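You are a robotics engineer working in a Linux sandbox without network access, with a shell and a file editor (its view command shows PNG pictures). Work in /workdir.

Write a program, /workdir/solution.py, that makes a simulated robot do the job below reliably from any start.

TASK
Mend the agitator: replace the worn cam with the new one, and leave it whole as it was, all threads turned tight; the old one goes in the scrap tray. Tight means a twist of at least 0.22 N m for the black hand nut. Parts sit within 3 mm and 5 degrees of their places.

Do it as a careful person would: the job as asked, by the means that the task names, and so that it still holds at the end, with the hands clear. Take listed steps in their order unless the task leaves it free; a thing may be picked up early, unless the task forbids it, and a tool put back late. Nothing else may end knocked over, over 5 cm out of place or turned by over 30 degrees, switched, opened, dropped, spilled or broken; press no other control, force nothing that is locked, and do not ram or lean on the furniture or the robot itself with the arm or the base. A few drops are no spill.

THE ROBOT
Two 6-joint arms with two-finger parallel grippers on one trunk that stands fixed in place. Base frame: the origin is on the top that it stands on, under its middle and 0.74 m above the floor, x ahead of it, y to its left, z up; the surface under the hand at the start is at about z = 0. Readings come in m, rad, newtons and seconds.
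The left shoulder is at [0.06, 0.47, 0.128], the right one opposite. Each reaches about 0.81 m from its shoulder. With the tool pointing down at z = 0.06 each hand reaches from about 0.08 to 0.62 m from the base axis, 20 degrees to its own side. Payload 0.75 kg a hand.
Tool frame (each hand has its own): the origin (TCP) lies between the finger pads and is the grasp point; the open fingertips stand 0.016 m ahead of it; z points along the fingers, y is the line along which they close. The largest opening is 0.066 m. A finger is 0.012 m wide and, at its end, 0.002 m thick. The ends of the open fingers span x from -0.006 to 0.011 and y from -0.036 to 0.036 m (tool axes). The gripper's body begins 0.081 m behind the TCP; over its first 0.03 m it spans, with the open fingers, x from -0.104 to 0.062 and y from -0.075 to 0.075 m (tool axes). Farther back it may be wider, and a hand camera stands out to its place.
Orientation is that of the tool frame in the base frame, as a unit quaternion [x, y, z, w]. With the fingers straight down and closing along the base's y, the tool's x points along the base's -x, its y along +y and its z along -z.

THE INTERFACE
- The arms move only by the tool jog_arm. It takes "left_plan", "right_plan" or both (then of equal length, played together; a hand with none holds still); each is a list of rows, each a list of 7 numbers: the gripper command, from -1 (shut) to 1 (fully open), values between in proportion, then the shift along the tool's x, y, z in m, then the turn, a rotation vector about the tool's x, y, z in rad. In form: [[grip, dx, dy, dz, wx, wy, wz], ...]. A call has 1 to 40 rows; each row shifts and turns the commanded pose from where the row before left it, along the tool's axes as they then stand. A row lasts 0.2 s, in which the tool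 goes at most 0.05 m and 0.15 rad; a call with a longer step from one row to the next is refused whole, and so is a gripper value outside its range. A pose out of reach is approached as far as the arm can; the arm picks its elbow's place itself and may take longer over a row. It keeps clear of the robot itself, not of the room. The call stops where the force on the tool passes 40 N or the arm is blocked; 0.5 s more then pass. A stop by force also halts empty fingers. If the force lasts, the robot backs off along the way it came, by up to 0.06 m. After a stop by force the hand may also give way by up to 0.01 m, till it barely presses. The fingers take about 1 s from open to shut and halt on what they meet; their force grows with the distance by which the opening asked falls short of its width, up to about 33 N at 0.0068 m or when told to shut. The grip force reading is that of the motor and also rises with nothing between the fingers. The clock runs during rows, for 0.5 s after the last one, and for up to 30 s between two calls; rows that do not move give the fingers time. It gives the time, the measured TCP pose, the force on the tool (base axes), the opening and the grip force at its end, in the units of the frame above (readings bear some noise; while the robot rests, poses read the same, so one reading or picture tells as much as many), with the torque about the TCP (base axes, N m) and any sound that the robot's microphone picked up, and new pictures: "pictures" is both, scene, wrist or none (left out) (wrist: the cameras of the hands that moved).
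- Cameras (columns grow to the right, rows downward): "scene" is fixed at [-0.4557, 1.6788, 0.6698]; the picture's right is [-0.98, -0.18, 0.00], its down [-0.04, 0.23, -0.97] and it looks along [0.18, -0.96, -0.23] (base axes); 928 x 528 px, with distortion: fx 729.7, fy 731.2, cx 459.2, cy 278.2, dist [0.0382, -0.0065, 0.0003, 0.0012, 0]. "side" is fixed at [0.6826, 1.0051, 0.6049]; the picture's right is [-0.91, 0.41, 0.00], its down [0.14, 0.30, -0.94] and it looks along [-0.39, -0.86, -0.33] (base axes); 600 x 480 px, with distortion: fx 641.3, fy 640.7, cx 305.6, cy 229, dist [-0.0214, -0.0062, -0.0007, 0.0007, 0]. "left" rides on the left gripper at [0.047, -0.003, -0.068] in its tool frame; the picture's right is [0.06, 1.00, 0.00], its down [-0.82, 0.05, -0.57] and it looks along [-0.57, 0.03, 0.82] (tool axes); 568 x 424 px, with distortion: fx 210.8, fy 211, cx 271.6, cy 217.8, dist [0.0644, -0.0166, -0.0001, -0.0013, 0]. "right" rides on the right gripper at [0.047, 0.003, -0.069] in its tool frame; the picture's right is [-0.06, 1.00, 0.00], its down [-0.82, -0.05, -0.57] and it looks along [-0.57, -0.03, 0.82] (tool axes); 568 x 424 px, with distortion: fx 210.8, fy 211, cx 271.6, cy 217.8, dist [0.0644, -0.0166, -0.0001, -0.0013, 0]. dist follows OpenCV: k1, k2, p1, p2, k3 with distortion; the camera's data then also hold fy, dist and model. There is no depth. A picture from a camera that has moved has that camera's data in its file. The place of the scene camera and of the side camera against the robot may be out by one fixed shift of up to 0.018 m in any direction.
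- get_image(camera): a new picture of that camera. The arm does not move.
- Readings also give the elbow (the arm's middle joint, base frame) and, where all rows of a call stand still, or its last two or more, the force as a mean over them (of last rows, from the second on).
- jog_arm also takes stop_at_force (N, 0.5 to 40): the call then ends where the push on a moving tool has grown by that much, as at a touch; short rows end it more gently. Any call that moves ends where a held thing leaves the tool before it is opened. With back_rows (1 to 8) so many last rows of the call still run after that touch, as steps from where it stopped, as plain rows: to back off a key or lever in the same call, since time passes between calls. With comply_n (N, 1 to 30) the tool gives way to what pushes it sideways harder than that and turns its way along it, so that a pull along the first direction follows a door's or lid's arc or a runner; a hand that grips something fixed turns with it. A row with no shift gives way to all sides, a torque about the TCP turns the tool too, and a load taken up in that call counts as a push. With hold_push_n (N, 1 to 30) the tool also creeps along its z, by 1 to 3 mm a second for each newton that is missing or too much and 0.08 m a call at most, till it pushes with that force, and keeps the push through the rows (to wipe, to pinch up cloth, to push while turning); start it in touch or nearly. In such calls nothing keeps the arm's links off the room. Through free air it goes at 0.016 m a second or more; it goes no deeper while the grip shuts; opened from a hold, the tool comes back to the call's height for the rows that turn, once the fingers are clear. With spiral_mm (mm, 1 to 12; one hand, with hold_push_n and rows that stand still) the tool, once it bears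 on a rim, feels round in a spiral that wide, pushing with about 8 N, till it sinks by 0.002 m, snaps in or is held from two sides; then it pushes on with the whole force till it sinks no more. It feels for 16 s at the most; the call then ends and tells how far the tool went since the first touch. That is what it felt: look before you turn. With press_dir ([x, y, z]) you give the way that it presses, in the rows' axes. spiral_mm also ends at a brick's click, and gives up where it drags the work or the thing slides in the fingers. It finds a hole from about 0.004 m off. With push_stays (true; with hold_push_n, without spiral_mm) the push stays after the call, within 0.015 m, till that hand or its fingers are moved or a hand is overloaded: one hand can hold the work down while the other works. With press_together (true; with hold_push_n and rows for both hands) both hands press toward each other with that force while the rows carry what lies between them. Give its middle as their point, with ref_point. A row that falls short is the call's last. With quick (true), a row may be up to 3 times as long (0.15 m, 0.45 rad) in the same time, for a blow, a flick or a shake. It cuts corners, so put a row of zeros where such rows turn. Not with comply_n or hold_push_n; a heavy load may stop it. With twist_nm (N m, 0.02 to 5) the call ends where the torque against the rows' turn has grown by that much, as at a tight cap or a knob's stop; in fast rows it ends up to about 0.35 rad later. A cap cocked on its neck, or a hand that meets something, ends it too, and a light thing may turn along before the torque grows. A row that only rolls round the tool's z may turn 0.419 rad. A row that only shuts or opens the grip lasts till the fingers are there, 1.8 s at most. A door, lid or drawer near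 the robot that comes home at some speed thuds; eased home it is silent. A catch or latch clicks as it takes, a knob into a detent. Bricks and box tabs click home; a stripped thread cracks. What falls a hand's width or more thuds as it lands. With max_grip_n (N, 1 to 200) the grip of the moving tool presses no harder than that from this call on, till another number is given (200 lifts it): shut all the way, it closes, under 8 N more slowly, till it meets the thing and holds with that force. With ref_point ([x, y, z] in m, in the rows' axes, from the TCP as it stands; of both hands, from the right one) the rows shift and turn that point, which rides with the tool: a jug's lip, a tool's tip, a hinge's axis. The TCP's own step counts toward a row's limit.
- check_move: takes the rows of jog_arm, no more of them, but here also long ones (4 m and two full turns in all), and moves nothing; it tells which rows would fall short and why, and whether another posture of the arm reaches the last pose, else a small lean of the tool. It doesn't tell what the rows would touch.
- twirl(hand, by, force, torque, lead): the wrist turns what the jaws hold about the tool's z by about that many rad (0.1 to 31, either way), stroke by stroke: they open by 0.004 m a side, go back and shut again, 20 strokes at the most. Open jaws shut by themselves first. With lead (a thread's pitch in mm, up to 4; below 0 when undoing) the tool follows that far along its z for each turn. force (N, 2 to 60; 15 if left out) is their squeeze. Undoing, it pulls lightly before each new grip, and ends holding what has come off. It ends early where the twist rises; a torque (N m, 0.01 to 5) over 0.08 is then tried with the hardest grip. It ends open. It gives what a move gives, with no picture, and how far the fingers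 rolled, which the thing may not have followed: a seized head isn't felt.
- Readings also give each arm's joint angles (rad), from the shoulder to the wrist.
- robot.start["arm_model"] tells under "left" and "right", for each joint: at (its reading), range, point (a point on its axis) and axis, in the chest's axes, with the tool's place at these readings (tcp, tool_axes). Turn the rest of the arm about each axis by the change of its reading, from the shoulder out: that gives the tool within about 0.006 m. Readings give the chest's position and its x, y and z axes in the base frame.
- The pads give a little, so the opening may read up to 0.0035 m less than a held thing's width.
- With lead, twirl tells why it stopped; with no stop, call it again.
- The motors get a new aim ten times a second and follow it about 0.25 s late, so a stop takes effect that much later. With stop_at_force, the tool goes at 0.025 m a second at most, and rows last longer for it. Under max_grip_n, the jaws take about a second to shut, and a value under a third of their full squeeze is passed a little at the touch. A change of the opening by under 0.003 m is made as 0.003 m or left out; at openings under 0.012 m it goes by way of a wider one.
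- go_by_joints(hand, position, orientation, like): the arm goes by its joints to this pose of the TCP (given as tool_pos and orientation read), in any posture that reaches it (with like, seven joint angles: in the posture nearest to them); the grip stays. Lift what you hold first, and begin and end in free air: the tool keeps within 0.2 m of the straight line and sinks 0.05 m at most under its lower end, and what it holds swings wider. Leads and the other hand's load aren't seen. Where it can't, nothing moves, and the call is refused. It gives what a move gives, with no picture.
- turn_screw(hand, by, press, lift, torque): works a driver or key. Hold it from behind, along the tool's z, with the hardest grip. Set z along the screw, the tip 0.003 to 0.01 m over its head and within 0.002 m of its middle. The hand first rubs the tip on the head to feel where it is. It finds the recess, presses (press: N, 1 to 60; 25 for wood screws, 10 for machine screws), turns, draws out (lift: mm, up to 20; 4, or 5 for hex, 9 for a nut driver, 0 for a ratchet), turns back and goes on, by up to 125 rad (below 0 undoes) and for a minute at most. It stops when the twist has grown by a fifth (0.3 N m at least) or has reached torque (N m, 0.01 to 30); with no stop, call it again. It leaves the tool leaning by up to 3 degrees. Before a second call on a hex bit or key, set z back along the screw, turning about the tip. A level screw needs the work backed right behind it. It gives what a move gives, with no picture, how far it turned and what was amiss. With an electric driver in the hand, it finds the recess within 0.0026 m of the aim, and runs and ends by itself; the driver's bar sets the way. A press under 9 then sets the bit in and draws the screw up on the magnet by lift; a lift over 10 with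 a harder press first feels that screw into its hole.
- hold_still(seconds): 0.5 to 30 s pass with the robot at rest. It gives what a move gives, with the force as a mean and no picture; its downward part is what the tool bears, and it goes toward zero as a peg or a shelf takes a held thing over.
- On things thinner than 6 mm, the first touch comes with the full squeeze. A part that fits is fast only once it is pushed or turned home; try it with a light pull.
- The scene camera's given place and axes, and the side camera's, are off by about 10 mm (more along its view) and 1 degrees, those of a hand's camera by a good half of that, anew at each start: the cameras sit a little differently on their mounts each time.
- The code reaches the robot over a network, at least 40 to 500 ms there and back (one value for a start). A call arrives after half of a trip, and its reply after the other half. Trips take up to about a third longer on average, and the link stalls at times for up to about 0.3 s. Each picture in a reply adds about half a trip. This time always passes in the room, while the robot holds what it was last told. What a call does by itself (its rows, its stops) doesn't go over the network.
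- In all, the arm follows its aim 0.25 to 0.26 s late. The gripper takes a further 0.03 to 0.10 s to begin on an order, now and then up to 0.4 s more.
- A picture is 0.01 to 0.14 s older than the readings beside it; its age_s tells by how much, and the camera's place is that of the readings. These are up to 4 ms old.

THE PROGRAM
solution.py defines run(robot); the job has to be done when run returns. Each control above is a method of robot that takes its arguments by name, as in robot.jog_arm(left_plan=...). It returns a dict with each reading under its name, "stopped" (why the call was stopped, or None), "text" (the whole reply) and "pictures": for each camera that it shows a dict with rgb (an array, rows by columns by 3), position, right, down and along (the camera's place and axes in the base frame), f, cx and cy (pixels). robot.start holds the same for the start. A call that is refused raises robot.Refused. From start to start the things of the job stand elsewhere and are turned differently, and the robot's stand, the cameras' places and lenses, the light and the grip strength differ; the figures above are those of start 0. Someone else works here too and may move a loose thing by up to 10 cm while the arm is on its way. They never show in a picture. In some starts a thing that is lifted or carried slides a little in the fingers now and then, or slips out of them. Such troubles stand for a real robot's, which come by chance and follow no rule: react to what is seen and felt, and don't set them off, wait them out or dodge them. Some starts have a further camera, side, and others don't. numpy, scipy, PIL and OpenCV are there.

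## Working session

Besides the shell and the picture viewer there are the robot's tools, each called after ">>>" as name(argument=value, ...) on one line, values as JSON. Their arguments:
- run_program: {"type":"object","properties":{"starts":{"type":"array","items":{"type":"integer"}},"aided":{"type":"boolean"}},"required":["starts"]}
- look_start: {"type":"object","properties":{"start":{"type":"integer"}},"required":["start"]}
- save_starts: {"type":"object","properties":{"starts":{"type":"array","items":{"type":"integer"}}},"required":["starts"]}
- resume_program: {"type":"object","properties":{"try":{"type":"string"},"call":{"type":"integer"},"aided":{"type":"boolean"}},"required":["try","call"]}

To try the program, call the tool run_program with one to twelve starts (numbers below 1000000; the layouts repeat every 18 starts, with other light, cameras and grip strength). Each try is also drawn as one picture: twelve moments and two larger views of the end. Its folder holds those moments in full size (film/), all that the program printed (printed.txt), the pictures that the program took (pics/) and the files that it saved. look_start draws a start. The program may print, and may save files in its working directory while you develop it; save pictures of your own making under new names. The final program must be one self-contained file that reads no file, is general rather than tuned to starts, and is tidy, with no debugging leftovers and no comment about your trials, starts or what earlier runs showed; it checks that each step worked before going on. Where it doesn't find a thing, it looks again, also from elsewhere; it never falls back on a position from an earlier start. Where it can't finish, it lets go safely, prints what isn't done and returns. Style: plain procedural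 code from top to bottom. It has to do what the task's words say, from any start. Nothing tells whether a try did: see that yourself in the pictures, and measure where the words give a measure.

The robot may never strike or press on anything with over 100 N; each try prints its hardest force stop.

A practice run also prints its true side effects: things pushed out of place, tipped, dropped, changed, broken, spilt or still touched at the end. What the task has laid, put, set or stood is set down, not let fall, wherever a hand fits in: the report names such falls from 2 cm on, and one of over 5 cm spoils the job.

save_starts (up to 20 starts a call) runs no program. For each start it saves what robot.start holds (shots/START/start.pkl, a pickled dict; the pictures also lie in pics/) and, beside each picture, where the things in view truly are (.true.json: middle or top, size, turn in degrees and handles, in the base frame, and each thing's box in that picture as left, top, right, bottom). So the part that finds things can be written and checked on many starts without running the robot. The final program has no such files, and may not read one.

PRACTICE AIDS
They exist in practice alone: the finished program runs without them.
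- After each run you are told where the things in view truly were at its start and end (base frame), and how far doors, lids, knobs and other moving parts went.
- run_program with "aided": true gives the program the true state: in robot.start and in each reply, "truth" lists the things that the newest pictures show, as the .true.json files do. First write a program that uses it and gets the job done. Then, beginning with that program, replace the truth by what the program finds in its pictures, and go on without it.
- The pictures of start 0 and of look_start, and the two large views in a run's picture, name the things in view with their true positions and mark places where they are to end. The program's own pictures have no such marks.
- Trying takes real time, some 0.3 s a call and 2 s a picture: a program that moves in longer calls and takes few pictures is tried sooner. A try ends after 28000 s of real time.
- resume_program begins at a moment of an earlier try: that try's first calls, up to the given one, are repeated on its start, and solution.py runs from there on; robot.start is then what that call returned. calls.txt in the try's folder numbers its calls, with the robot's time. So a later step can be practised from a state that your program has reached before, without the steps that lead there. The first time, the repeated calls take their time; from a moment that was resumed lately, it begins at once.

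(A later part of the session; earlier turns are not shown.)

>>> run_program(starts=[85,88,89,90,92,93,94,95,97,100,101,104], aided=true)

```text
start 85: the program ran to its end; ended at 814 s after 634 calls; force stops 0; side effects: none; picture: runs/028_start85/film.png
truly, at the start (base frame, m): agitator base middle [0.26, 0.025, 0.096], turned -89.0 degrees; agitator auger middle [0.26, 0.025, 0.09], turned -89.0 degrees; new cam middle [0.245, 0.335, 0.016], turned -90.0 degrees; thrust ring middle [0.26, 0.025, 0.153], turned -89.0 degrees; black hand nut middle [0.26, 0.025, 0.169], turned -89.0 degrees; blue softener cap middle [0.26, 0.025, 0.201], turned -89.0 degrees; worn cam middle [0.26, 0.025, 0.136], turned -89.0 degrees; scrap tray top [0.245, -0.17, 0.005], turned -110.0 degrees; agitator leaflet middle [0.485, 0.007, 0.133], turned -88.0 degrees; spares tray middle [0.265, 0.29, 0.007], turned -90.0 degrees; scrap tray middle [0.245, -0.17, 0.015], turned -110.0 degrees
truly, at the end (base frame, m): agitator base middle [0.267, 0.037, 0.096], turned -89.0 degrees; agitator auger middle [0.267, 0.037, 0.09], turned -87.0 degrees; new cam middle [0.267, 0.037, 0.136], turned -87.0 degrees; thrust ring middle [0.267, 0.037, 0.153], turned -95.0 degrees; black hand nut middle [0.267, 0.037, 0.169], turned -120.0 degrees; blue softener cap middle [0.267, 0.037, 0.201], turned -88.0 degrees; worn cam middle [0.244, -0.167, 0.016], turned -94.0 degrees; scrap tray top [0.245, -0.17, 0.005], turned -110.0 degrees; spares tray middle [0.265, 0.29, 0.007], turned -90.0 degrees; scrap tray middle [0.245, -0.17, 0.015], turned -110.0 degrees
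The agitator is mended, and the worn cam lies in the scrap tray.

start 88: the program ran to its end; ended at 940 s after 702 calls; force stops 0; side effects: none; picture: runs/028_start88/film.png
truly, at the start (base frame, m): agitator base middle [0.207, 0.004, 0.096], turned -108.0 degrees; agitator auger middle [0.207, 0.004, 0.09], turned -108.0 degrees; new cam middle [0.195, 0.285, 0.016], turned -90.0 degrees; thrust ring middle [0.207, 0.004, 0.153], turned -108.0 degrees; black hand nut middle [0.207, 0.004, 0.169], turned -108.0 degrees; blue softener cap middle [0.207, 0.004, 0.201], turned -108.0 degrees; worn cam middle [0.207, 0.004, 0.136], turned -108.0 degrees; scrap tray top [0.191, -0.283, 0.005], turned -77.0 degrees; agitator leaflet middle [0.442, -0.02, 0.133], turned -90.0 degrees; spares tray middle [0.215, 0.24, 0.007], turned -90.0 degrees; scrap tray middle [0.191, -0.283, 0.015], turned -77.0 degrees
truly, at the end (base frame, m): agitator base middle [0.211, 0.011, 0.096], turned -109.0 degrees; agitator auger middle [0.212, 0.011, 0.09], turned -109.0 degrees; new cam middle [0.212, 0.011, 0.136], turned -108.0 degrees; thrust ring middle [0.212, 0.011, 0.153], turned -109.0 degrees; black hand nut middle [0.211, 0.011, 0.169], turned -135.0 degrees; blue softener cap middle [0.211, 0.011, 0.201], turned -117.0 degrees; worn cam middle [0.192, -0.283, 0.016], turned -118.0 degrees; scrap tray top [0.191, -0.283, 0.005], turned -77.0 degrees; scrap tray middle [0.191, -0.283, 0.015], turned -77.0 degrees; spares tray middle [0.215, 0.24, 0.007], turned -90.0 degrees; agitator leaflet middle [0.442, -0.02, 0.133], turned -90.0 degrees
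The agitator is mended, and the worn cam lies in the scrap tray.

start 89: the program ran to its end; ended at 720 s after 566 calls; force stops 0; side effects: none; picture: runs/028_start89/film.png
truly, at the start (base frame, m): agitator base middle [0.251, 0.017, 0.096], turned -82.0 degrees; agitator auger middle [0.251, 0.017, 0.09], turned -82.0 degrees; new cam middle [0.295, 0.285, 0.016], turned -90.0 degrees; thrust ring middle [0.251, 0.017, 0.153], turned -82.0 degrees; black hand nut middle [0.251, 0.017, 0.169], turned -82.0 degrees; blue softener cap middle [0.251, 0.017, 0.201], turned -82.0 degrees; worn cam middle [0.251, 0.017, 0.136], turned -82.0 degrees; scrap tray top [0.277, -0.258, 0.005], turned -99.0 degrees; scrap tray middle [0.277, -0.258, 0.015], turned -99.0 degrees; spares tray middle [0.315, 0.24, 0.007], turned -90.0 degrees; agitator leaflet middle [0.542, -0.018, 0.133], turned -89.0 degrees
truly, at the end (base frame, m): agitator base middle [0.253, 0.025, 0.096], turned -83.0 degrees; agitator auger middle [0.253, 0.025, 0.09], turned -83.0 degrees; new cam middle [0.253, 0.025, 0.136], turned -84.0 degrees; thrust ring middle [0.252, 0.024, 0.153], turned -80.0 degrees; black hand nut middle [0.253, 0.025, 0.169], turned -136.0 degrees; blue softener cap middle [0.253, 0.025, 0.201], turned -73.0 degrees; worn cam middle [0.275, -0.257, 0.016], turned -103.0 degrees; scrap tray top [0.277, -0.258, 0.005], turned -99.0 degrees; scrap tray middle [0.277, -0.258, 0.015], turned -99.0 degrees; spares tray middle [0.315, 0.24, 0.007], turned -90.0 degrees
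The agitator is mended, and the worn cam lies in the scrap tray.

start 90: the program ran to its end; ended at 738 s after 581 calls; force stops 0; side effects: none; picture: runs/028_start90/film.png
truly, at the start (base frame, m): agitator base middle [0.218, -0.028, 0.096], turned -53.0 degrees; agitator auger middle [0.218, -0.028, 0.09], turned -53.0 degrees; new cam middle [0.295, 0.285, 0.016], turned -90.0 degrees; thrust ring middle [0.218, -0.028, 0.153], turned -53.0 degrees; black hand nut middle [0.218, -0.028, 0.169], turned -53.0 degrees; blue softener cap middle [0.218, -0.028, 0.201], turned -53.0 degrees; worn cam middle [0.218, -0.028, 0.136], turned -53.0 degrees; scrap tray top [0.308, -0.278, 0.005], turned -115.0 degrees; spares tray middle [0.315, 0.24, 0.007], turned -90.0 degrees; agitator leaflet middle [0.53, -0.021, 0.133], turned -95.0 degrees; scrap tray middle [0.308, -0.278, 0.015], turned -115.0 degrees
truly, at the end (base frame, m): agitator base middle [0.221, -0.035, 0.096], turned -53.0 degrees; agitator auger middle [0.222, -0.035, 0.09], turned -53.0 degrees; new cam middle [0.222, -0.035, 0.136], turned -144.0 degrees; thrust ring middle [0.222, -0.035, 0.153], turned -53.0 degrees; black hand nut middle [0.221, -0.035, 0.169], turned -102.0 degrees; blue softener cap middle [0.221, -0.035, 0.201], turned -41.0 degrees; worn cam middle [0.31, -0.274, 0.016], turned -86.0 degrees; scrap tray top [0.308, -0.278, 0.005], turned -115.0 degrees; scrap tray middle [0.308, -0.278, 0.015], turned -115.0 degrees; spares tray middle [0.315, 0.24, 0.007], turned -90.0 degrees
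The agitator is mended, and the worn cam lies in the scrap tray.

start 92: the program ran to its end; ended at 716 s after 562 calls; force stops 0; side effects: none; picture: runs/028_start92/film.png
truly, at the start (base frame, m): agitator base middle [0.228, -0.017, 0.096], turned -127.0 degrees; agitator auger middle [0.228, -0.017, 0.09], turned -127.0 degrees; new cam middle [0.295, 0.285, 0.016], turned -90.0 degrees; thrust ring middle [0.228, -0.017, 0.153], turned -127.0 degrees; black hand nut middle [0.228, -0.017, 0.169], turned -127.0 degrees; blue softener cap middle [0.228, -0.017, 0.201], turned -127.0 degrees; worn cam middle [0.228, -0.017, 0.136], turned -127.0 degrees; scrap tray top [0.307, -0.251, 0.005], turned -83.0 degrees; scrap tray middle [0.307, -0.251, 0.015], turned -83.0 degrees; spares tray middle [0.315, 0.24, 0.007], turned -90.0 degrees; agitator leaflet middle [0.528, -0.023, 0.133], turned -93.0 degrees
truly, at the end (base frame, m): agitator base middle [0.235, -0.024, 0.096], turned -128.0 degrees; agitator auger middle [0.235, -0.025, 0.09], turned -129.0 degrees; new cam middle [0.235, -0.025, 0.136], turned -129.0 degrees; thrust ring middle [0.235, -0.024, 0.153], turned -128.0 degrees; black hand nut middle [0.235, -0.024, 0.169], turned -174.0 degrees; blue softener cap middle [0.235, -0.024, 0.201], turned -127.0 degrees; worn cam middle [0.305, -0.25, 0.016], turned -153.0 degrees; scrap tray top [0.307, -0.251, 0.005], turned -83.0 degrees; scrap tray middle [0.307, -0.251, 0.015], turned -83.0 degrees; spares tray middle [0.315, 0.24, 0.007], turned -90.0 degrees
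The agitator is mended, and the worn cam lies in the scrap tray.

start 93: the program ran to its end; ended at 825 s after 646 calls; force stops 0; side effects: none; picture: runs/028_start93/film.png
truly, at the start (base frame, m): agitator base middle [0.257, -0.001, 0.096], turned -78.0 degrees; agitator auger middle [0.257, -0.001, 0.09], turned -78.0 degrees; new cam middle [0.295, 0.285, 0.016], turned -90.0 degrees; thrust ring middle [0.257, -0.001, 0.153], turned -78.0 degrees; black hand nut middle [0.257, -0.001, 0.169], turned -78.0 degrees; blue softener cap middle [0.257, -0.001, 0.201], turned -78.0 degrees; worn cam middle [0.257, -0.001, 0.136], turned -78.0 degrees; scrap tray top [0.311, -0.236, 0.005], turned -82.0 degrees; spares tray middle [0.315, 0.24, 0.007], turned -90.0 degrees; scrap tray middle [0.311, -0.236, 0.015], turned -82.0 degrees; agitator leaflet middle [0.543, -0.047, 0.133], turned -91.0 degrees
truly, at the end (base frame, m): agitator base middle [0.264, -0.012, 0.096], turned -76.0 degrees; agitator auger middle [0.264, -0.012, 0.09], turned -75.0 degrees; new cam middle [0.264, -0.012, 0.136], turned -76.0 degrees; thrust ring middle [0.264, -0.012, 0.153], turned -77.0 degrees; black hand nut middle [0.264, -0.012, 0.169], turned -105.0 degrees; blue softener cap middle [0.264, -0.012, 0.201], turned -115.0 degrees; worn cam middle [0.314, -0.238, 0.016], turned -101.0 degrees; scrap tray top [0.313, -0.238, 0.005], turned -82.0 degrees; scrap tray middle [0.313, -0.238, 0.015], turned -82.0 degrees; spares tray middle [0.315, 0.24, 0.007], turned -90.0 degrees
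The agitator is mended, and the worn cam lies in the scrap tray.

start 94: the program ran to its end; ended at 1203 s after 746 calls; force stops 0; side effects: none; picture: runs/028_start94/film.png
truly, at the start (base frame, m): agitator base middle [0.185, -0.09, 0.096], turned -91.0 degrees; agitator auger middle [0.185, -0.09, 0.09], turned -91.0 degrees; new cam middle [0.245, 0.235, 0.016], turned -90.0 degrees; thrust ring middle [0.185, -0.09, 0.153], turned -91.0 degrees; black hand nut middle [0.185, -0.09, 0.169], turned -91.0 degrees; blue softener cap middle [0.185, -0.09, 0.201], turned -91.0 degrees; worn cam middle [0.185, -0.09, 0.136], turned -91.0 degrees; scrap tray top [0.243, -0.326, 0.005], turned -91.0 degrees; scrap tray middle [0.243, -0.326, 0.015], turned -91.0 degrees; agitator leaflet middle [0.477, -0.068, 0.133], turned -87.0 degrees; spares tray middle [0.265, 0.19, 0.007], turned -90.0 degrees
truly, at the end (base frame, m): agitator base middle [0.189, -0.102, 0.096], turned -89.0 degrees; agitator auger middle [0.189, -0.102, 0.09], turned -87.0 degrees; new cam middle [0.189, -0.102, 0.136], turned -90.0 degrees; thrust ring middle [0.188, -0.101, 0.153], turned -89.0 degrees; black hand nut middle [0.189, -0.102, 0.169], turned -134.0 degrees; blue softener cap middle [0.189, -0.102, 0.201], turned -77.0 degrees; worn cam middle [0.244, -0.325, 0.016], turned -124.0 degrees; scrap tray top [0.243, -0.326, 0.005], turned -91.0 degrees; scrap tray middle [0.243, -0.326, 0.015], turned -91.0 degrees; spares tray middle [0.265, 0.19, 0.007], turned -90.0 degrees; agitator leaflet middle [0.477, -0.068, 0.133], turned -87.0 degrees
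The new cam sits in its place, but may not be turned as the worn one was.
The agitator is mended, and the worn cam lies in the scrap tray.

start 95: the program ran to its end; ended at 1134 s after 771 calls; force stops 0; side effects: none; picture: runs/028_start95/film.png
truly, at the start (base frame, m): agitator base middle [0.18, -0.115, 0.096], turned -80.0 degrees; agitator auger middle [0.18, -0.115, 0.09], turned -80.0 degrees; new cam middle [0.245, 0.235, 0.016], turned -90.0 degrees; thrust ring middle [0.18, -0.115, 0.153], turned -80.0 degrees; blue softener cap middle [0.18, -0.115, 0.201], turned -80.0 degrees; worn cam middle [0.18, -0.115, 0.136], turned -80.0 degrees; scrap tray top [0.263, -0.328, 0.005], turned -93.0 degrees; scrap tray middle [0.263, -0.328, 0.015], turned -93.0 degrees; spares tray middle [0.265, 0.19, 0.007], turned -90.0 degrees; agitator leaflet middle [0.479, -0.036, 0.133], turned -95.0 degrees
truly, at the end (base frame, m): agitator base middle [0.181, -0.102, 0.096], turned -80.0 degrees; agitator auger middle [0.181, -0.103, 0.09], turned -79.0 degrees; new cam middle [0.181, -0.102, 0.136], turned -79.0 degrees; thrust ring middle [0.181, -0.102, 0.153], turned -74.0 degrees; black hand nut middle [0.181, -0.102, 0.169], turned -133.0 degrees; blue softener cap middle [0.181, -0.102, 0.201], turned -78.0 degrees; worn cam middle [0.264, -0.325, 0.016], turned -113.0 degrees; scrap tray top [0.263, -0.328, 0.005], turned -93.0 degrees; scrap tray middle [0.263, -0.328, 0.015], turned -93.0 degrees; spares tray middle [0.265, 0.19, 0.007], turned -90.0 degrees
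The new cam sits in its place, but may not be turned as the worn one was.
The agitator is mended, and the worn cam lies in the scrap tray.

start 97: the program ran to its end; ended at 920 s after 645 calls; force stops 0; side effects: none; picture: runs/028_start97/film.png
truly, at the start (base frame, m): agitator base middle [0.173, 0.008, 0.096], turned -80.0 degrees; agitator auger middle [0.173, 0.008, 0.09], turned -80.0 degrees; new cam middle [0.195, 0.285, 0.016], turned -90.0 degrees; thrust ring middle [0.173, 0.008, 0.153], turned -80.0 degrees; black hand nut middle [0.173, 0.008, 0.169], turned -80.0 degrees; blue softener cap middle [0.173, 0.008, 0.201], turned -80.0 degrees; worn cam middle [0.173, 0.008, 0.136], turned -80.0 degrees; scrap tray top [0.199, -0.243, 0.005], turned -108.0 degrees; agitator leaflet middle [0.439, -0.041, 0.133], turned -88.0 degrees; scrap tray middle [0.199, -0.243, 0.015], turned -108.0 degrees; spares tray middle [0.215, 0.24, 0.007], turned -90.0 degrees
truly, at the end (base frame, m): agitator base middle [0.175, 0.018, 0.096], turned -79.0 degrees; agitator auger middle [0.175, 0.019, 0.09], turned -77.0 degrees; new cam middle [0.175, 0.019, 0.136], turned -170.0 degrees; thrust ring middle [0.175, 0.019, 0.153], turned -77.0 degrees; black hand nut middle [0.175, 0.018, 0.169], turned -116.0 degrees; blue softener cap middle [0.175, 0.018, 0.201], turned -77.0 degrees; worn cam middle [0.2, -0.242, 0.016], turned -97.0 degrees; scrap tray top [0.199, -0.243, 0.005], turned -108.0 degrees; scrap tray middle [0.199, -0.243, 0.015], turned -108.0 degrees; spares tray middle [0.215, 0.24, 0.007], turned -90.0 degrees; agitator leaflet middle [0.439, -0.041, 0.133], turned -88.0 degrees
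The agitator is mended, and the worn cam lies in the scrap tray.

start 100: the program ran to its end; ended at 865 s after 601 calls; force stops 0; side effects: none; picture: runs/028_start100/film.png
truly, at the start (base frame, m): agitator base middle [0.182, -0.044, 0.096], turned -118.0 degrees; agitator auger middle [0.182, -0.044, 0.09], turned -118.0 degrees; new cam middle [0.295, 0.285, 0.016], turned -90.0 degrees; thrust ring middle [0.182, -0.044, 0.153], turned -118.0 degrees; black hand nut middle [0.182, -0.044, 0.169], turned -118.0 degrees; blue softener cap middle [0.182, -0.044, 0.201], turned -118.0 degrees; worn cam middle [0.182, -0.044, 0.136], turned -118.0 degrees; scrap tray top [0.307, -0.264, 0.005], turned -102.0 degrees; scrap tray middle [0.307, -0.264, 0.015], turned -102.0 degrees; spares tray middle [0.315, 0.24, 0.007], turned -90.0 degrees; agitator leaflet middle [0.54, -0.032, 0.133], turned -89.0 degrees
truly, at the end (base frame, m): agitator base middle [0.192, -0.047, 0.096], turned -118.0 degrees; agitator auger middle [0.192, -0.047, 0.09], turned -118.0 degrees; new cam middle [0.192, -0.047, 0.136], turned -119.0 degrees; thrust ring middle [0.192, -0.047, 0.153], turned -112.0 degrees; black hand nut middle [0.192, -0.047, 0.169], turned -169.0 degrees; blue softener cap middle [0.192, -0.047, 0.201], turned -116.0 degrees; worn cam middle [0.31, -0.267, 0.016], turned -151.0 degrees; scrap tray top [0.307, -0.264, 0.005], turned -102.0 degrees; scrap tray middle [0.307, -0.264, 0.015], turned -102.0 degrees; spares tray middle [0.315, 0.24, 0.007], turned -90.0 degrees
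The agitator is mended, and the worn cam lies in the scrap tray.

start 101: the program ran to its end; ended at 703 s after 585 calls; force stops 0; side effects: none; picture: runs/028_start101/film.png
truly, at the start (base frame, m): agitator base middle [0.204, -0.049, 0.096], turned -84.0 degrees; agitator auger middle [0.204, -0.049, 0.09], turned -84.0 degrees; new cam middle [0.195, 0.285, 0.016], turned -90.0 degrees; thrust ring middle [0.204, -0.049, 0.153], turned -84.0 degrees; black hand nut middle [0.204, -0.049, 0.169], turned -84.0 degrees; blue softener cap middle [0.204, -0.049, 0.201], turned -84.0 degrees; worn cam middle [0.204, -0.049, 0.136], turned -84.0 degrees; scrap tray top [0.215, -0.27, 0.005], turned -76.0 degrees; agitator leaflet middle [0.415, -0.05, 0.133], turned -90.0 degrees; scrap tray middle [0.215, -0.27, 0.015], turned -76.0 degrees; spares tray middle [0.215, 0.24, 0.007], turned -90.0 degrees
truly, at the end (base frame, m): agitator base middle [0.205, -0.059, 0.096], turned -83.0 degrees; agitator auger middle [0.205, -0.06, 0.09], turned -83.0 degrees; new cam middle [0.205, -0.06, 0.136], turned -84.0 degrees; thrust ring middle [0.205, -0.059, 0.153], turned -83.0 degrees; black hand nut middle [0.205, -0.059, 0.169], turned -135.0 degrees; blue softener cap middle [0.205, -0.059, 0.201], turned -84.0 degrees; worn cam middle [0.218, -0.269, 0.016], turned -103.0 degrees; scrap tray top [0.215, -0.27, 0.005], turned -76.0 degrees; scrap tray middle [0.215, -0.27, 0.015], turned -76.0 degrees; spares tray middle [0.215, 0.24, 0.007], turned -90.0 degrees; agitator leaflet middle [0.415, -0.05, 0.133], turned -90.0 degrees
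The agitator is mended, and the worn cam lies in the scrap tray.

start 104: the program ran to its end; ended at 709 s after 540 calls; force stops 0; side effects: none; picture: runs/028_start104/film.png
truly, at the start (base frame, m): agitator base middle [0.199, -0.01, 0.096], turned -123.0 degrees; agitator auger middle [0.199, -0.01, 0.09], turned -123.0 degrees; new cam middle [0.295, 0.285, 0.016], turned -90.0 degrees; thrust ring middle [0.199, -0.01, 0.153], turned -123.0 degrees; black hand nut middle [0.199, -0.01, 0.169], turned -123.0 degrees; blue softener cap middle [0.199, -0.01, 0.201], turned -123.0 degrees; worn cam middle [0.199, -0.01, 0.136], turned -123.0 degrees; scrap tray top [0.285, -0.279, 0.005], turned -87.0 degrees; scrap tray middle [0.285, -0.279, 0.015], turned -87.0 degrees; spares tray middle [0.315, 0.24, 0.007], turned -90.0 degrees; agitator leaflet middle [0.526, -0.024, 0.133], turned -89.0 degrees
truly, at the end (base frame, m): agitator base middle [0.205, -0.021, 0.096], turned -122.0 degrees; agitator auger middle [0.205, -0.021, 0.09], turned -122.0 degrees; new cam middle [0.205, -0.022, 0.136], turned -123.0 degrees; thrust ring middle [0.205, -0.021, 0.153], turned -122.0 degrees; black hand nut middle [0.205, -0.021, 0.169], turned 163.0 degrees; blue softener cap middle [0.205, -0.021, 0.201], turned -121.0 degrees; worn cam middle [0.288, -0.279, 0.016], turned -157.0 degrees; scrap tray top [0.285, -0.279, 0.005], turned -87.0 degrees; scrap tray middle [0.285, -0.279, 0.015], turned -87.0 degrees; spares tray middle [0.315, 0.24, 0.007], turned -90.0 degrees
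The agitator is mended, and the worn cam lies in the scrap tray.
```

```bash
cd /workdir; for d in runs/028_start*; do echo "== ${d:14}: $(grep -E ' align -?[0-9]' $d/dbg.txt | awk '{printf "%s ", $4}') | $(grep -E ' vane ' $d/dbg.txt | awk '{printf "%.0f ", $4}')"; grep -E "TROUBLE|WARNING|recovered|GAVE|out of reach" $d/dbg.txt | cut -c1-170 | head -8; done
```

```text
== 100: 10.418 3.437 2.863  | 12 10 12 
== 101: 44.067 -1.418  | 14 14 
== 104: 0.272  | 11 
== 85: 27.943 -1.379  | 15 15 
[409 495s] TROUBLE mount left nut there is no room for the hand at the nut
[452 550s] recovered ['new cam', 'ring'] nut:[125, 203, 11] y-113 t0 | base:[264, 33, 96] y-87 t0
== 88: 16.391 5.558 1.147  | 16 17 14 
[548 736s] TROUBLE mount left cap there is no room for the hand at the cap
[581 780s] TROUBLE mount left cap the cap slipped out of the fingers
[631 842s] recovered ['new cam', 'ring', 'nut'] cap:[70, 197, 20] y-133 t0 | base:[211, 8, 96] y-108 t0
== 89: 32.061 0.097  | 14 14 
== 90: -21.336 -0.838  | 14 14 
== 92: -5.037 1.195  | 14 14 
== 93: 40.539 3.164 1.220  | 15 14 15 
[57 74s] TROUBLE put_aside right cap the cap slipped out of the fingers
[103 136s] recovered ['worn cam', 'ring', 'nut'] cap:[128, -123, 20] y-112 t0 | base:[259, -5, 96] y-77 t0
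== 94: 37.712 3.651 4.321 5.402  | 10 10 10 10 
[654 1050s] TROUBLE mount right cap the cap slipped out of the fingers
[673 1081s] recovered ['new cam', 'ring', 'nut'] cap:[120, -225, 20] y-77 t0 | base:[187, -97, 96] y-90 t0
== 95: -43.303 3.667 6.788 7.343  | 10 10 9 6 
[293 459s] TROUBLE mount left new cam the new cam did not go onto the agitator
[323 503s] recovered [] new cam:[100, 138, 11] y-70 t0 | base:[179, -105, 96] y-80 t0
== 97: -40.615 -7.911 5.430 -1.200  | 10 11 9 11 
```

```bash
cd /workdir && wc -l src/*.py solution.py && cat final.sh mk.sh && cat src/e_job.py
```

```text
   483 src/a_base.py
   388 src/b_fit.py
   172 src/c_survey.py
   584 src/d_hands.py
    49 src/dev.py
   170 src/e_job.py
  1846 solution.py
  3692 total
#!/bin/bash
# final build: no dev lines
cd /workdir; cat src/[a-y]_*.py | grep -v '# dev$' | python3 -c "import sys,re; print(re.sub(r'\n{4,}','\n\n\n',sys.stdin.read()).rstrip())" > solution.py; python3 -m py_compile solution.py; wc -l solution.py
#!/bin/bash
# mk.sh script.py : dev build
cd /workdir; cat src/[a-y]_*.py src/dev.py $1 > solution.py; python3 -m py_compile solution.py
# ---------------------------------------------------------------- the job

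def make_ready(hand, name):
    """The helping hand holds the agitator, except while the cam is changed."""
    helper = OTHER[S['worker']]
    if hand == helper:
        let_go_of_agitator()
    elif not S['holding'] and name != 'new cam':
        hold_agitator(helper)
    S['spots'] = free_spots(hand)


def fetch(hand, name):
    (take_off if name in S['on'] else pick_up)(hand, name)


def set_up(hand, name):
    calibrate(hand)


def put_aside(hand, name):
    if name in S['on']:
        make_ready(hand, name)
        take_off(hand, name)
        park(hand)
        check_standing(hand, name)


def scrap(hand, name):
    make_ready(hand, name)
    tray = look_for_tray(hand)
    fetch(hand, name)
    lay_in_tray(hand, tray)
    check_standing(hand, name)
    if np.linalg.norm(look_for_tray(hand) - S['place'][name]) > 0.04:
        raise Trouble(f'the {name} is not in the scrap tray')


def mount(hand, name):
    make_ready(hand, name)
    look_at_stack(hand)
    fetch(hand, name)
    put_on(hand, name)


def align(hand, name):
    """Turn the seated cam till its dogs stand midway between the vanes, as the worn ones did."""
    for tries in range(4):
        stack, pic = line_up_over_stack(hand, 0.0), photo(hand)
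        dogs, yaw = seated_dog_angle(pic, stack), yaw_of(pose(hand)[1])
        amiss = wrap(vane_angle(pic, stack) + np.pi / 4 - dogs, np.pi / 2)
        note('align', np.degrees(amiss), tr(name, 'base', 'auger'))  # dev
        if abs(amiss) < 0.03 + 0.015 * tries:
            return
        yaw += wrap(dogs + np.pi / 4 + amiss / 2 - yaw, np.pi / 2) - amiss / 2
        roll_to_yaw(hand, yaw)
        reach_down(hand, stack, PARTS[name][1] + PINCH_HEIGHT[name])
        shut_on(hand, name, axis_at(stack, PARTS[name][1]), stack['axes'][:, 2])
        roll_to_yaw(hand, yaw_of(pose(hand)[1]) + amiss)
        open_from(hand, name)
        leave_stack(hand, name, stack)
    print(f'The {name} sits in its place, but may not be turned as the worn one was.')


def inspect(hand, name):
    """See that the agitator still stands whole now that nothing holds it."""
    look_at_stack(hand)


def get_clear(hand):
    """Bring a hand up from wherever it is, and set down what it carries."""
    if hand in S['held'] and (S['held'][hand]['name'] in S['on'] or grip_width(hand) < 0.02):
        del S['held'][hand]
    if hand not in S['held']:
        set_grip(hand, OPENING)
    creep(hand, PINCH, upright(at_height(pose(hand)[0] + pose(hand)[1] @ PINCH, 0.0)), max(pose(hand)[0][2], 0.24), step=0.012)
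    roll(hand, 0.0)
    if hand in S['held']:
        move(hand, view_pose(hand, pose(hand)[0], 0.06, 0.25))
        park(hand)
        shift(hand, 0.1 * UP)
    go_to_rest(hand)


def recover(hand, name):
    """After a mishap, get the hands clear, see whether the part is on the agitator, and else stand it up."""
    get_clear(hand)
    if not S['pressing']:
        let_go_of_agitator()
        go_to_rest(OTHER[hand])
    if name:
        S['on'] = [part for part in S['on'] if part != name]
        look_at_stack(hand)
        if see_on_stack(hand, name):
            S['on'].append(name)
        else:
            let_go_of_agitator()
            stand_up(hand, name)
        note('recovered', S['on'], tr(name, 'base'))  # dev
        go_to_rest(hand)


def attempt(step, hand, name):
    """Do a step; after a mishap get clear and try again."""
    for tries in range(TRIES):
        try:
            if tries:
                recover(hand, name)
            step(hand, name)
            go_to_rest(hand)
            return
        except Trouble as trouble:
            note('TROUBLE', step.__name__, hand, name, trouble)  # dev
            save_state('trouble')  # dev
            if tries == TRIES - 1:
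                raise


def steps():
    worker = S['worker']
    return [(put_aside, worker, 'cap'), (put_aside, worker, 'nut'), (put_aside, worker, 'ring'),
            (scrap, 'right', 'worn cam'), (mount, 'left', 'new cam'), (align, worker, 'new cam'),
            (mount, worker, 'ring'), (mount, worker, 'nut'), (mount, worker, 'cap')]


def get_ready(robot):
    begin(robot)
    S.update(on=['worn cam', 'ring', 'nut', 'cap'], worker='right', holding=None, pressing=False, spots=[], done=0)
    for hand in HANDS:
        move(hand, rest_pose(hand))
    for hand in HANDS:
        attempt(set_up, hand, None)
    S['worker'] = min(HANDS, key=lambda hand: reach_to(hand, S['stack'][hand]['position']))


def work():
    for step, hand, name in steps()[S['done']:]:
        save_state()  # dev
        note('=====', step.__name__, hand, name)  # dev
        attempt(step, hand, name)
        S['done'] += 1
    save_state()  # dev
    let_go_of_agitator()
    attempt(inspect, S['worker'], None)


def let_go_safely():
    """Set down what is carried and bring both hands to rest, the helping hand last."""
    for hand in sorted(HANDS, key=lambda hand: hand == S['holding']):
        try:
            if hand == S['holding']:
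                let_go_of_agitator()
            else:
                get_clear(hand)
        except Trouble as trouble:
            print(f'The {hand} hand did not get clear: {trouble}.')


def run(robot):
    try:
        get_ready(robot)
        work()
    except Exception as trouble:
        note('GAVE UP', traceback.format_exc()[-900:])  # dev
        let_go_safely()
        left = [f"{step.__name__.replace('_', ' ')} the {name}" for step, _, name in steps()[S['done']:]]
        print(f"Stopped because {trouble}. Not done: {', '.join(left + ['the last look at the agitator'])}.")
    else:
        note('DONE')  # dev
        print('The agitator is mended, and the worn cam lies in the scrap tray.')
```

```bash
cd /workdir && cat src/a_base.py
```

```text
"""Mend the agitator: strip it down to the worn cam, fit the new cam and build it up again.

Everything is measured with the hand cameras. Their mounts are found from the outline of the
fingers, and the joints' errors from a few views of the agitator. Lengths are in metres.
"""
import cv2
import numpy as np
from scipy.ndimage import binary_fill_holes, map_coordinates
from scipy.optimize import least_squares
from scipy.spatial.transform import Rotation

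HANDS = ('left', 'right')
OTHER = {'left': 'right', 'right': 'left'}
SIDE = {'left': 1.0, 'right': -1.0}
UP = np.array([0.0, 0.0, 1.0])
DOWN = np.diag([-1.0, 1.0, -1.0])
OPENING = 0.066

# Three straight edges of a finger's outline, as pairs of points in tool axes, for a shut hand.
FINGER_EDGES = np.array([[[8.80, 2.41, 15.5], [17.00, 20.46, -25.6]],
                         [[6.99, -0.16, 17.0], [-5.44, 0.30, 16.8]],
                         [[-2.21, 0.29, 14.0], [-25.31, 6.71, -48.9]]]) / 1000

# Round things as (radius, foot, top, bore), at their heights in the whole agitator.
DISC = (0.09, 0.0, 0.0033, 0.0)
AUGER = (0.026, 0.055, 0.125, 0.0)
POST = (0.0117, 0.125, 0.155, 0.0)
POST_TOP = (0.0096, 0.155, 0.157, 0.0)
THREAD = (0.004, 0.157, 0.176, 0.0)
PIN = (0.0031, 0.176, 0.191, 0.0)
PARTS = {
    'worn cam': (0.021, 0.125, 0.147, 0.0121),
    'new cam': (0.021, 0.125, 0.147, 0.0121),
    'ring': (0.024, 0.147, 0.159, 0.0121),
    'nut': (0.017, 0.159, 0.180, 0.0041),
    'cap': (0.028, 0.181, 0.221, 0.0255),
}
DOG_RADIUS = 0.026
CAP_HOLE = (0.0033, 0.012)
STUD_TOP = 0.192
PITCH = 0.00125
TIGHT = 0.45
TRAY_FLOOR = 0.005
CREAM = np.array([192.0, 186.0, 170.0])
MAP_STEP = 0.003
TRIES = 5

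S = {}


class Trouble(Exception):
    """A step did not work."""


# ---------------------------------------------------------------- small geometry

def rot(vector):
    return Rotation.from_rotvec(vector).as_matrix()


def rotvec(matrix):
    return Rotation.from_matrix(matrix).as_rotvec()


def unit(v):
    v = np.asarray(v, float)
    return v / np.maximum(np.linalg.norm(v, axis=-1, keepdims=True), 1e-12)


def wrap(angle, period=2 * np.pi):
    return (angle + period / 2) % period - period / 2


def heading(angle):
    return np.array([np.cos(angle), np.sin(angle), 0.0])


def at_height(point, z):
    return np.array([point[0], point[1], z])


def turn_between(a, b):
    """The smallest rotation that takes direction a to direction b."""
    axis = np.cross(a, b)
    return rot(unit(axis) * np.arctan2(np.linalg.norm(axis), np.dot(a, b)))


def joined(edges):
    return tuple(np.vstack(column) for column in zip(*edges))


def only(edge, keep):
    return tuple(column[keep] for column in edge)


def tool_axes(yaw, tilt=0.0):
    """Fingers down, camera looking toward yaw; tilt swings the fingers out that way."""
    return rot(UP * yaw) @ rot([0.0, -tilt, 0.0]) @ DOWN


def yaw_of(axes):
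    return np.arctan2(-axes[0, 1], axes[1, 1])


# ---------------------------------------------------------------- the arms

def shoulder(hand):
    return np.array(S['model'][hand]['point'][1]) + S['chest']


def bearing(hand, point):
    d = np.asarray(point)[:2] - shoulder(hand)[:2]
    return np.arctan2(d[1], d[0])


def reach_to(hand, points):
    return np.linalg.norm(np.asarray(points)[..., :2] - shoulder(hand)[:2], axis=-1)


def forward(hand, q):
    """Tool position, tool axes and Jacobian at the six joint angles q."""
    model = S['model'][hand]
    turn, shift, axes, points = np.eye(3), np.zeros(3), [], []
    for angle, i in zip(q, (0, 1, 3, 4, 5, 6)):
        axis, point = turn @ unit(model['axis'][i]), turn @ model['point'][i] + shift
        step = rot(axis * (angle - model['at'][i]))
        turn, shift = step @ turn, step @ (shift - point) + point
        axes.append(axis)
        points.append(point)
    tcp = turn @ model['tcp'] + shift
    axes = np.array(axes)
    jacobian = np.vstack([np.cross(axes, tcp - np.array(points)).T, axes.T])
    return tcp + S['chest'], turn @ np.array(model['tool_axes']).T, jacobian


def joints(hand):
    return np.delete(S['reply'][hand + '_joint angles'], 2)


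def inverse(hand, position, axes):
    """The joint angles for a pose, with the forearm the usual way up."""
    q = joints(hand)
    for _ in range(30):
        p, R, J = forward(hand, q)
        miss = np.r_[position - p, rotvec(axes @ R.T)]
        if np.linalg.norm(miss) < 2e-4:
            break
        step = J.T @ np.linalg.solve(J @ J.T + 1e-4 * np.eye(6), miss)
        q = q + step * min(1.0, 0.3 / np.abs(step).max())
        q[2] = max(q[2], 0.3)
    if np.cos(q[3]) < 0:
        q[3:] = q[3] + np.pi, -q[4], q[5] + np.pi
    return wrap(q)


def arm_error(jacobian, error):
    """Shift and turn from the read pose to the true one: joint offsets, sag, and the hand's length and skew."""
    offsets = error[:6].copy()
    offsets[1] += error[6] * (jacobian[2, 1] + 0.5)
    offsets[2] += error[7] * (jacobian[2, 2] + 0.3)
    twist = jacobian @ offsets
    pitch, along = jacobian[3:, 4], jacobian[3:, 5]
    return twist[:3] + error[8] * along, rot(twist[3:] + error[9] * np.cross(pitch, along))


def read_pose(hand):
    reply = S['reply']
    return np.array(reply[hand + '_tool_pos']), Rotation.from_quat(reply[hand + '_orientation']).as_matrix()


def pose(hand):
    """Where the tool truly is."""
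    p, R = read_pose(hand)
    shift, turn = arm_error(forward(hand, joints(hand))[2], S['error'][hand])
    return p + shift, turn @ R


def as_read(hand, position, axes):
    """What the readings will say when the tool is truly at this pose."""
    p, R = position, axes
    for _ in range(2):
        shift, turn = arm_error(forward(hand, inverse(hand, p, R))[2], S['error'][hand])
        p, R = position - shift, turn.T @ axes
    return p, R


def stretch(hand, position, axes):
    """Distance from the shoulder to the wrist; the arm is straight at 0.606."""
    return np.linalg.norm(position - 0.2 * axes[:, 2] - shoulder(hand))


def tilt_to_reach(hand, position, yaw):
    for tilt in np.radians(np.arange(0, 60, 2)):
        if stretch(hand, position, tool_axes(yaw, tilt)) < 0.583:
            break
    return tilt


def call(name, **arguments):
    try:
        reply = getattr(S['robot'], name)(**arguments)
    except S['robot'].Refused as refusal:
        raise Trouble(f'the robot refused a move: {refusal}')
    if 'left_tool_pos' in reply:
        S['reply'] = reply
    dev_call(name, arguments, reply)  # dev
    return reply


def jog(hand, rows, **options):
    """Play rows of shift and turn; raises Trouble if a part is lost or the arm is stopped unasked."""
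    rows = [[S['grip'][hand]] + [float(v) for v in row] for row in rows]
    for i in range(0, len(rows), 40):
        reply = call('jog_arm', **{hand + '_plan': rows[i:i + 40]}, **options)
        held = S['held'].get(hand)
        if held and (grip_width(hand) < held['width'] - 0.008 or 'left the' in (reply['stopped'] or '')):
            S['place'][held['name']] = at_height(pose(hand)[0], 0.0)
            del S['held'][hand]
            raise Trouble(f"the {held['name']} slipped out of the fingers")
        if reply['stopped'] and not options:
            raise Trouble(f"the {hand} arm was stopped: {reply['stopped']}")
        if reply['stopped']:
            break
    return reply


def rows_between(start, end, step=0.03, least=1):
    (p0, R0), (p1, R1) = start, end
    turn = rotvec(R0.T @ R1)
    n = int(max(least, np.ceil(np.linalg.norm(p1 - p0) / step), np.ceil(np.linalg.norm(turn) / 0.14)))
    return [np.r_[(R0 @ rot(turn * i / n)).T @ (p1 - p0), turn] / n for i in range(n)]


def move(hand, *poses, step=0.03, **options):
    """Go through true poses in straight lines."""
    rows, last = [], read_pose(hand)
    for position, axes in poses:
        aim = as_read(hand, np.asarray(position, float), axes)
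        rows += rows_between(last, aim, step)
        last = aim
    return jog(hand, rows, **options)


def swing(hand, position, axes):
    """Go to a true pose by the joints, as is needed where the wrist passes through its straight posture."""
    p, R = as_read(hand, position, axes)
    like = np.array(S['reply'][hand + '_joint angles']) * [1, 1, 1, 1, 0, 0, 0]
    reply = call('go_by_joints', hand=hand, position=p.tolist(), like=like.tolist(),
                 orientation=Rotation.from_matrix(R).as_quat().tolist())
    if reply['stopped']:
        raise Trouble(f"the {hand} arm was stopped: {reply['stopped']}")


def shift(hand, vector, step=0.02, **options):
    p, R = pose(hand)
    return move(hand, (p + vector, R), step=step, **options)


def settle(hand, position, axes):
    """Come to a true pose in spite of the joints' friction.

    Each try backs off upward and returns with the remaining error added, so that every joint
    arrives from the side that going further down needs.
    """
    for attempt in range(3):
        p, R = pose(hand)
        miss, twist = position - p, rotvec(axes @ R.T)
        note('     settle', miss * 1e3, np.degrees(twist))  # dev
        if attempt and np.linalg.norm(miss * [1, 1, 0.4]) < 0.0012 and np.linalg.norm(twist) < 0.018:
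            return
        q = joints(hand)
        p0, R0, J = forward(hand, q)
        away = J.T @ np.linalg.solve(J @ J.T + 1e-4 * np.eye(6), np.r_[0.012 * UP, 0, 0, 0])
        away = np.copysign(np.maximum(np.abs(away), [0.016, 0.04, 0.05, 0.02, 0.0, 0.03]),
                           away + [0.006, 0.0, -0.02, 0.008, 0.0, 0.012])
        away[2] += max(0.0, 0.008 - J[2] @ away) / J[2, 2]
        away[4] = -(J[3:, :3] @ away[:3]) @ J[3:, 4]
        p1, R1, _ = forward(hand, q + away)
        end = p0 + miss, rot(twist) @ R0
        near = end[0] + 0.25 * (p1 - p0), rot(0.25 * rotvec(R1 @ R0.T)) @ end[1]
        far = p1 + miss, rot(twist) @ R1
        rows = rows_between((p0, R0), far, least=2) + rows_between(far, near, least=2)
        jog(hand, rows + rows_between(near, end, least=2) + [np.zeros(6)])


def set_grip(hand, width, force=None):
    """Open the fingers to a width, or shut them (width 0) with a force."""
    S['grip'][hand] = float(np.clip(2 * width / OPENING - 1, -1, 1))
    options = {} if force is None else {'max_grip_n': force}
    jog(hand, [np.zeros(6)], **options)
    return grip_width(hand)


def grip_width(hand):
    return S['reply'][hand + '_grip_width']


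# ---------------------------------------------------------------- the hand cameras

def project(pic, points):
    X = (points - pic['eye']) @ pic['axes']
    depth = np.maximum(X[..., 2], 1e-4)
    x, y = X[..., 0] / depth, X[..., 1] / depth
    k1, k2, p1, p2, k3 = pic['dist']
    r2 = np.minimum(x * x + y * y, 3.6)
    k = 1 + r2 * (k1 + r2 * (k2 + r2 * k3))
    return np.stack([pic['f'] * (x * k + 2 * p1 * x * y + p2 * (r2 + 2 * x * x)) + pic['cx'],
                     pic['fy'] * (y * k + p1 * (r2 + 2 * y * y) + 2 * p2 * x * y) + pic['cy']], -1)


def rays(pic, pixels):
    pixels = np.asarray(pixels, float)
    x = xd = (pixels[..., 0] - pic['cx']) / pic['f']
    y = yd = (pixels[..., 1] - pic['cy']) / pic['fy']
    k1, k2, p1, p2, k3 = pic['dist']
    for _ in range(8):
        r2 = np.minimum(x * x + y * y, 3.6)
        k = 1 + r2 * (k1 + r2 * (k2 + r2 * k3))
        x, y = (xd - 2 * p1 * x * y - p2 * (r2 + 2 * x * x)) / k, (yd - p1 * (r2 + 2 * y * y) - 2 * p2 * x * y) / k
    return unit(np.stack([x, y, np.ones_like(x)], -1) @ pic['axes'].T)


def on_plane(pic, pixels, z):
    d = rays(pic, pixels)
    return pic['eye'] + d * (z - pic['eye'][2]) / np.minimum(d[..., 2:], -1e-3)


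def given_camera(raw):
    u, _, vt = np.linalg.svd(np.array([raw['right'], raw['down'], raw['along']]).T)
    return np.array(raw['position']), u @ vt


def aim_picture(pic, error=None):
    """Set the picture's true tool and camera pose from the readings and the calibration."""
    hand = pic['hand']
    shift, turn = arm_error(pic['jacobian'], S['error'][hand] if error is None else error)
    p, R = pic['read'][0] + shift, turn @ pic['read'][1]
    pic['tool'] = p, R
    pic['eye'], pic['axes'] = p + R @ S['mount'][hand][0], R @ S['mount'][hand][1]
    return pic


def take_in(hand, raw):
    eye, axes = given_camera(raw)
    offset, turn = S['given mount'][hand]
    R = axes @ turn.T
    pic = {key: raw[key] for key in ('f', 'cx', 'cy')}
    pic.update(hand=hand, fy=raw.get('fy', raw['f']), dist=raw.get('dist', np.zeros(5)),
               rgb=(raw['rgb'] * S['balance'][hand]).astype(np.float32), width=grip_width(hand),
               read=(eye - R @ offset, R), jacobian=forward(hand, joints(hand))[2])
    return aim_picture(pic)


def photo(hand):
    pic = take_in(hand, call('get_image', camera=hand)['pictures'][hand])
    dev_photo(pic)  # dev
    return pic


def in_tool_axes(pic, mount):
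    return dict(pic, eye=mount[0], axes=mount[1])


def finger_edge(width, edge, side, along):
    a, b = FINGER_EDGES[edge]
    return (a + np.outer(along, b - a) + [0, width / 2, 0]) * [1, side, 1]


def finger_mask(pic):
    """True where the hand's own fingers hide the view."""
    if 'fingers' not in pic:
        rows, columns = pic['rgb'].shape[:2]
        view = in_tool_axes(pic, S['mount'][pic['hand']])
        mask = np.zeros((rows, columns), np.uint8)
        for side in (-1, 1):
            rim = np.vstack([finger_edge(pic['width'], 0, side, np.linspace(1, 0, 6)),
                             finger_edge(pic['width'], 2, side, np.linspace(0, 1.15, 8))])
            rim = project(view, rim)
            far = columns / 2 + side * columns
            corners = [[rim[-1, 0], 2 * rows], [far, 2 * rows], [far, rim[0, 1] - 10]]
            cv2.fillPoly(mask, [np.vstack([rim, corners]).round().astype(np.int32)], 1)
        pic['fingers'] = cv2.dilate(mask, np.ones((7, 7))) > 0
    return pic['fingers']


def edge_normals(pic, points, tangents, outward):
    pixels = project(pic, points)
    t = unit(project(pic, points + 1e-4 * tangents) - pixels)
    normals = np.stack([t[:, 1], -t[:, 0]], 1)
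    inward = ((project(pic, points + 1e-4 * outward) - pixels) * normals).sum(1) < 0
    return pixels, np.where(inward[:, None], -normals, normals)


def find_edges(image, pixels, normals, reach):
    """Along each normal, where a grey image falls or a colour image changes most, and by how much."""
    s = np.arange(-reach - 1, reach + 1.01, 0.5)
    t = np.stack([-normals[:, 1], normals[:, 0]], 1)
    profile = 0
    for offset in (-1, 0, 1):
        P = (pixels + offset * t)[:, None] + s[None, :, None] * normals[:, None]
        profile = profile + sample(image, P) / 3
    fall, s = profile[:, :-4] - profile[:, 4:], s[2:-2]
    if image.ndim == 3:
        fall = np.linalg.norm(fall, axis=2) * 8 / np.sqrt(profile.mean((1, 2)) + 10)[:, None]
    k = np.clip(np.argmax(fall * (1 - 0.3 * (s / reach) ** 2), 1), 1, len(s) - 2)
    a, b, c = (fall[np.arange(len(k)), k + j] for j in (-1, 0, 1))
    place = s[k] + 0.5 * np.clip(0.5 * (a - c) / np.minimum(a - 2 * b + c, -1e-6), -1, 1)
    return pixels + place[:, None] * normals, b


def sample(image, pixels):
    if image.ndim == 3:
        return np.stack([sample(image[..., i], pixels) for i in range(3)], -1)
    return map_coordinates(image, [pixels[..., 1], pixels[..., 0]], order=1, mode='nearest')


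def inside(pic, pixels, margin=3):
    rows, columns = pic['rgb'].shape[:2]
    return ((pixels >= margin) & (pixels <= np.array([columns, rows]) - 1 - margin)).all(-1)


def lookup(image, pixels):
    ij = np.clip(np.round(pixels), 0, np.array(image.shape[1::-1]) - 1).astype(int)
    return image[ij[..., 1], ij[..., 0]]


def finger_outline(width):
    """Points on the fingers' outline, with its direction and the way out of the finger."""
    pieces = []
    for side in (-1, 1):
        for edge, along in enumerate((np.linspace(0.08, 1, 22), np.linspace(0.25, 0.75, 5), np.linspace(0.05, 1, 30))):
            X = finger_edge(width, edge, side, along)
            pieces.append((X, 0 * X + unit(X[-1] - X[0]), 0 * X + ([1, 0, 0.3] if edge == 0 else [0, -side, 0])))
    return joined(pieces)


def calibrate_mount(hand, pics):
    """Find where the camera truly sits on the hand from the outline of the open fingers."""
    offset, turn = S['given mount'][hand]
    darkness = [-100 * np.log(pic['rgb'].mean(2) + 15) for pic in pics]
    spread = np.array([0.005, 0.005, 0.006, 0.008, 0.008, 0.008])
    points, tangents, outward = finger_outline(OPENING)

    def view(x):
        return in_tool_axes(pics[0], (offset + x[:3], rot(x[3:]) @ turn))

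    def misfit(x):
        return np.r_[((project(view(x), X) - found) * normals).sum(1), 0.3 * x / spread]

    always_dark = cv2.blur(np.min(darkness, 0), (3, 3))
    grid = np.mgrid[-24:25:2, -24:25:2, -30:31:3].reshape(3, -1, 1).transpose(1, 2, 0) / 1000
    within, without = (lookup(always_dark, project(view(np.zeros(6)), (points + depth * outward)[::2] - grid))
                       for depth in (-0.0015, 0.0015))
    x = np.r_[grid[np.argmax(np.minimum(within - without, 80).sum(1)), 0], 0, 0, 0]
    for reach in (12, 8, 4, 2):
        pixels, across = edge_normals(view(x), points, tangents, outward)
        seen = []
        for image in darkness:
            edges, strength = find_edges(image, pixels, across, reach)
            seen.append(only((points, edges, across), (strength > 25) & inside(pics[0], edges)))
        X, found, normals = joined(seen)
        fit = least_squares(misfit, x, loss='cauchy', f_scale=max(0.3, reach / 6), x_scale=spread)
        x = fit.x
    note('mount', hand, x[:3] * 1e3, np.degrees(x[3:]), np.median(np.abs(fit.fun)), len(X) / len(pics))  # dev
    if np.median(np.abs(fit.fun)) > 0.5 or len(X) < 65 * len(pics):
        return False
    S['mount'][hand] = view(x)['eye'], view(x)['axes']
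    return True


def begin(robot):
    start = robot.start
    S.clear()
    S.update(robot=robot, reply=start, model=start['arm_model'], chest=np.array(start['chest position']))
    S.update({key: {} for key in ('grip', 'error', 'given mount', 'mount', 'balance', 'held', 'stack', 'place')})
    for hand in HANDS:
        p, R = read_pose(hand)
        eye, axes = given_camera(start['pictures'][hand])
        S['grip'][hand] = S['balance'][hand] = 1.0
        S['error'][hand] = np.zeros(10)
        S['given mount'][hand] = S['mount'][hand] = R.T @ (eye - p), R.T @ axes
```

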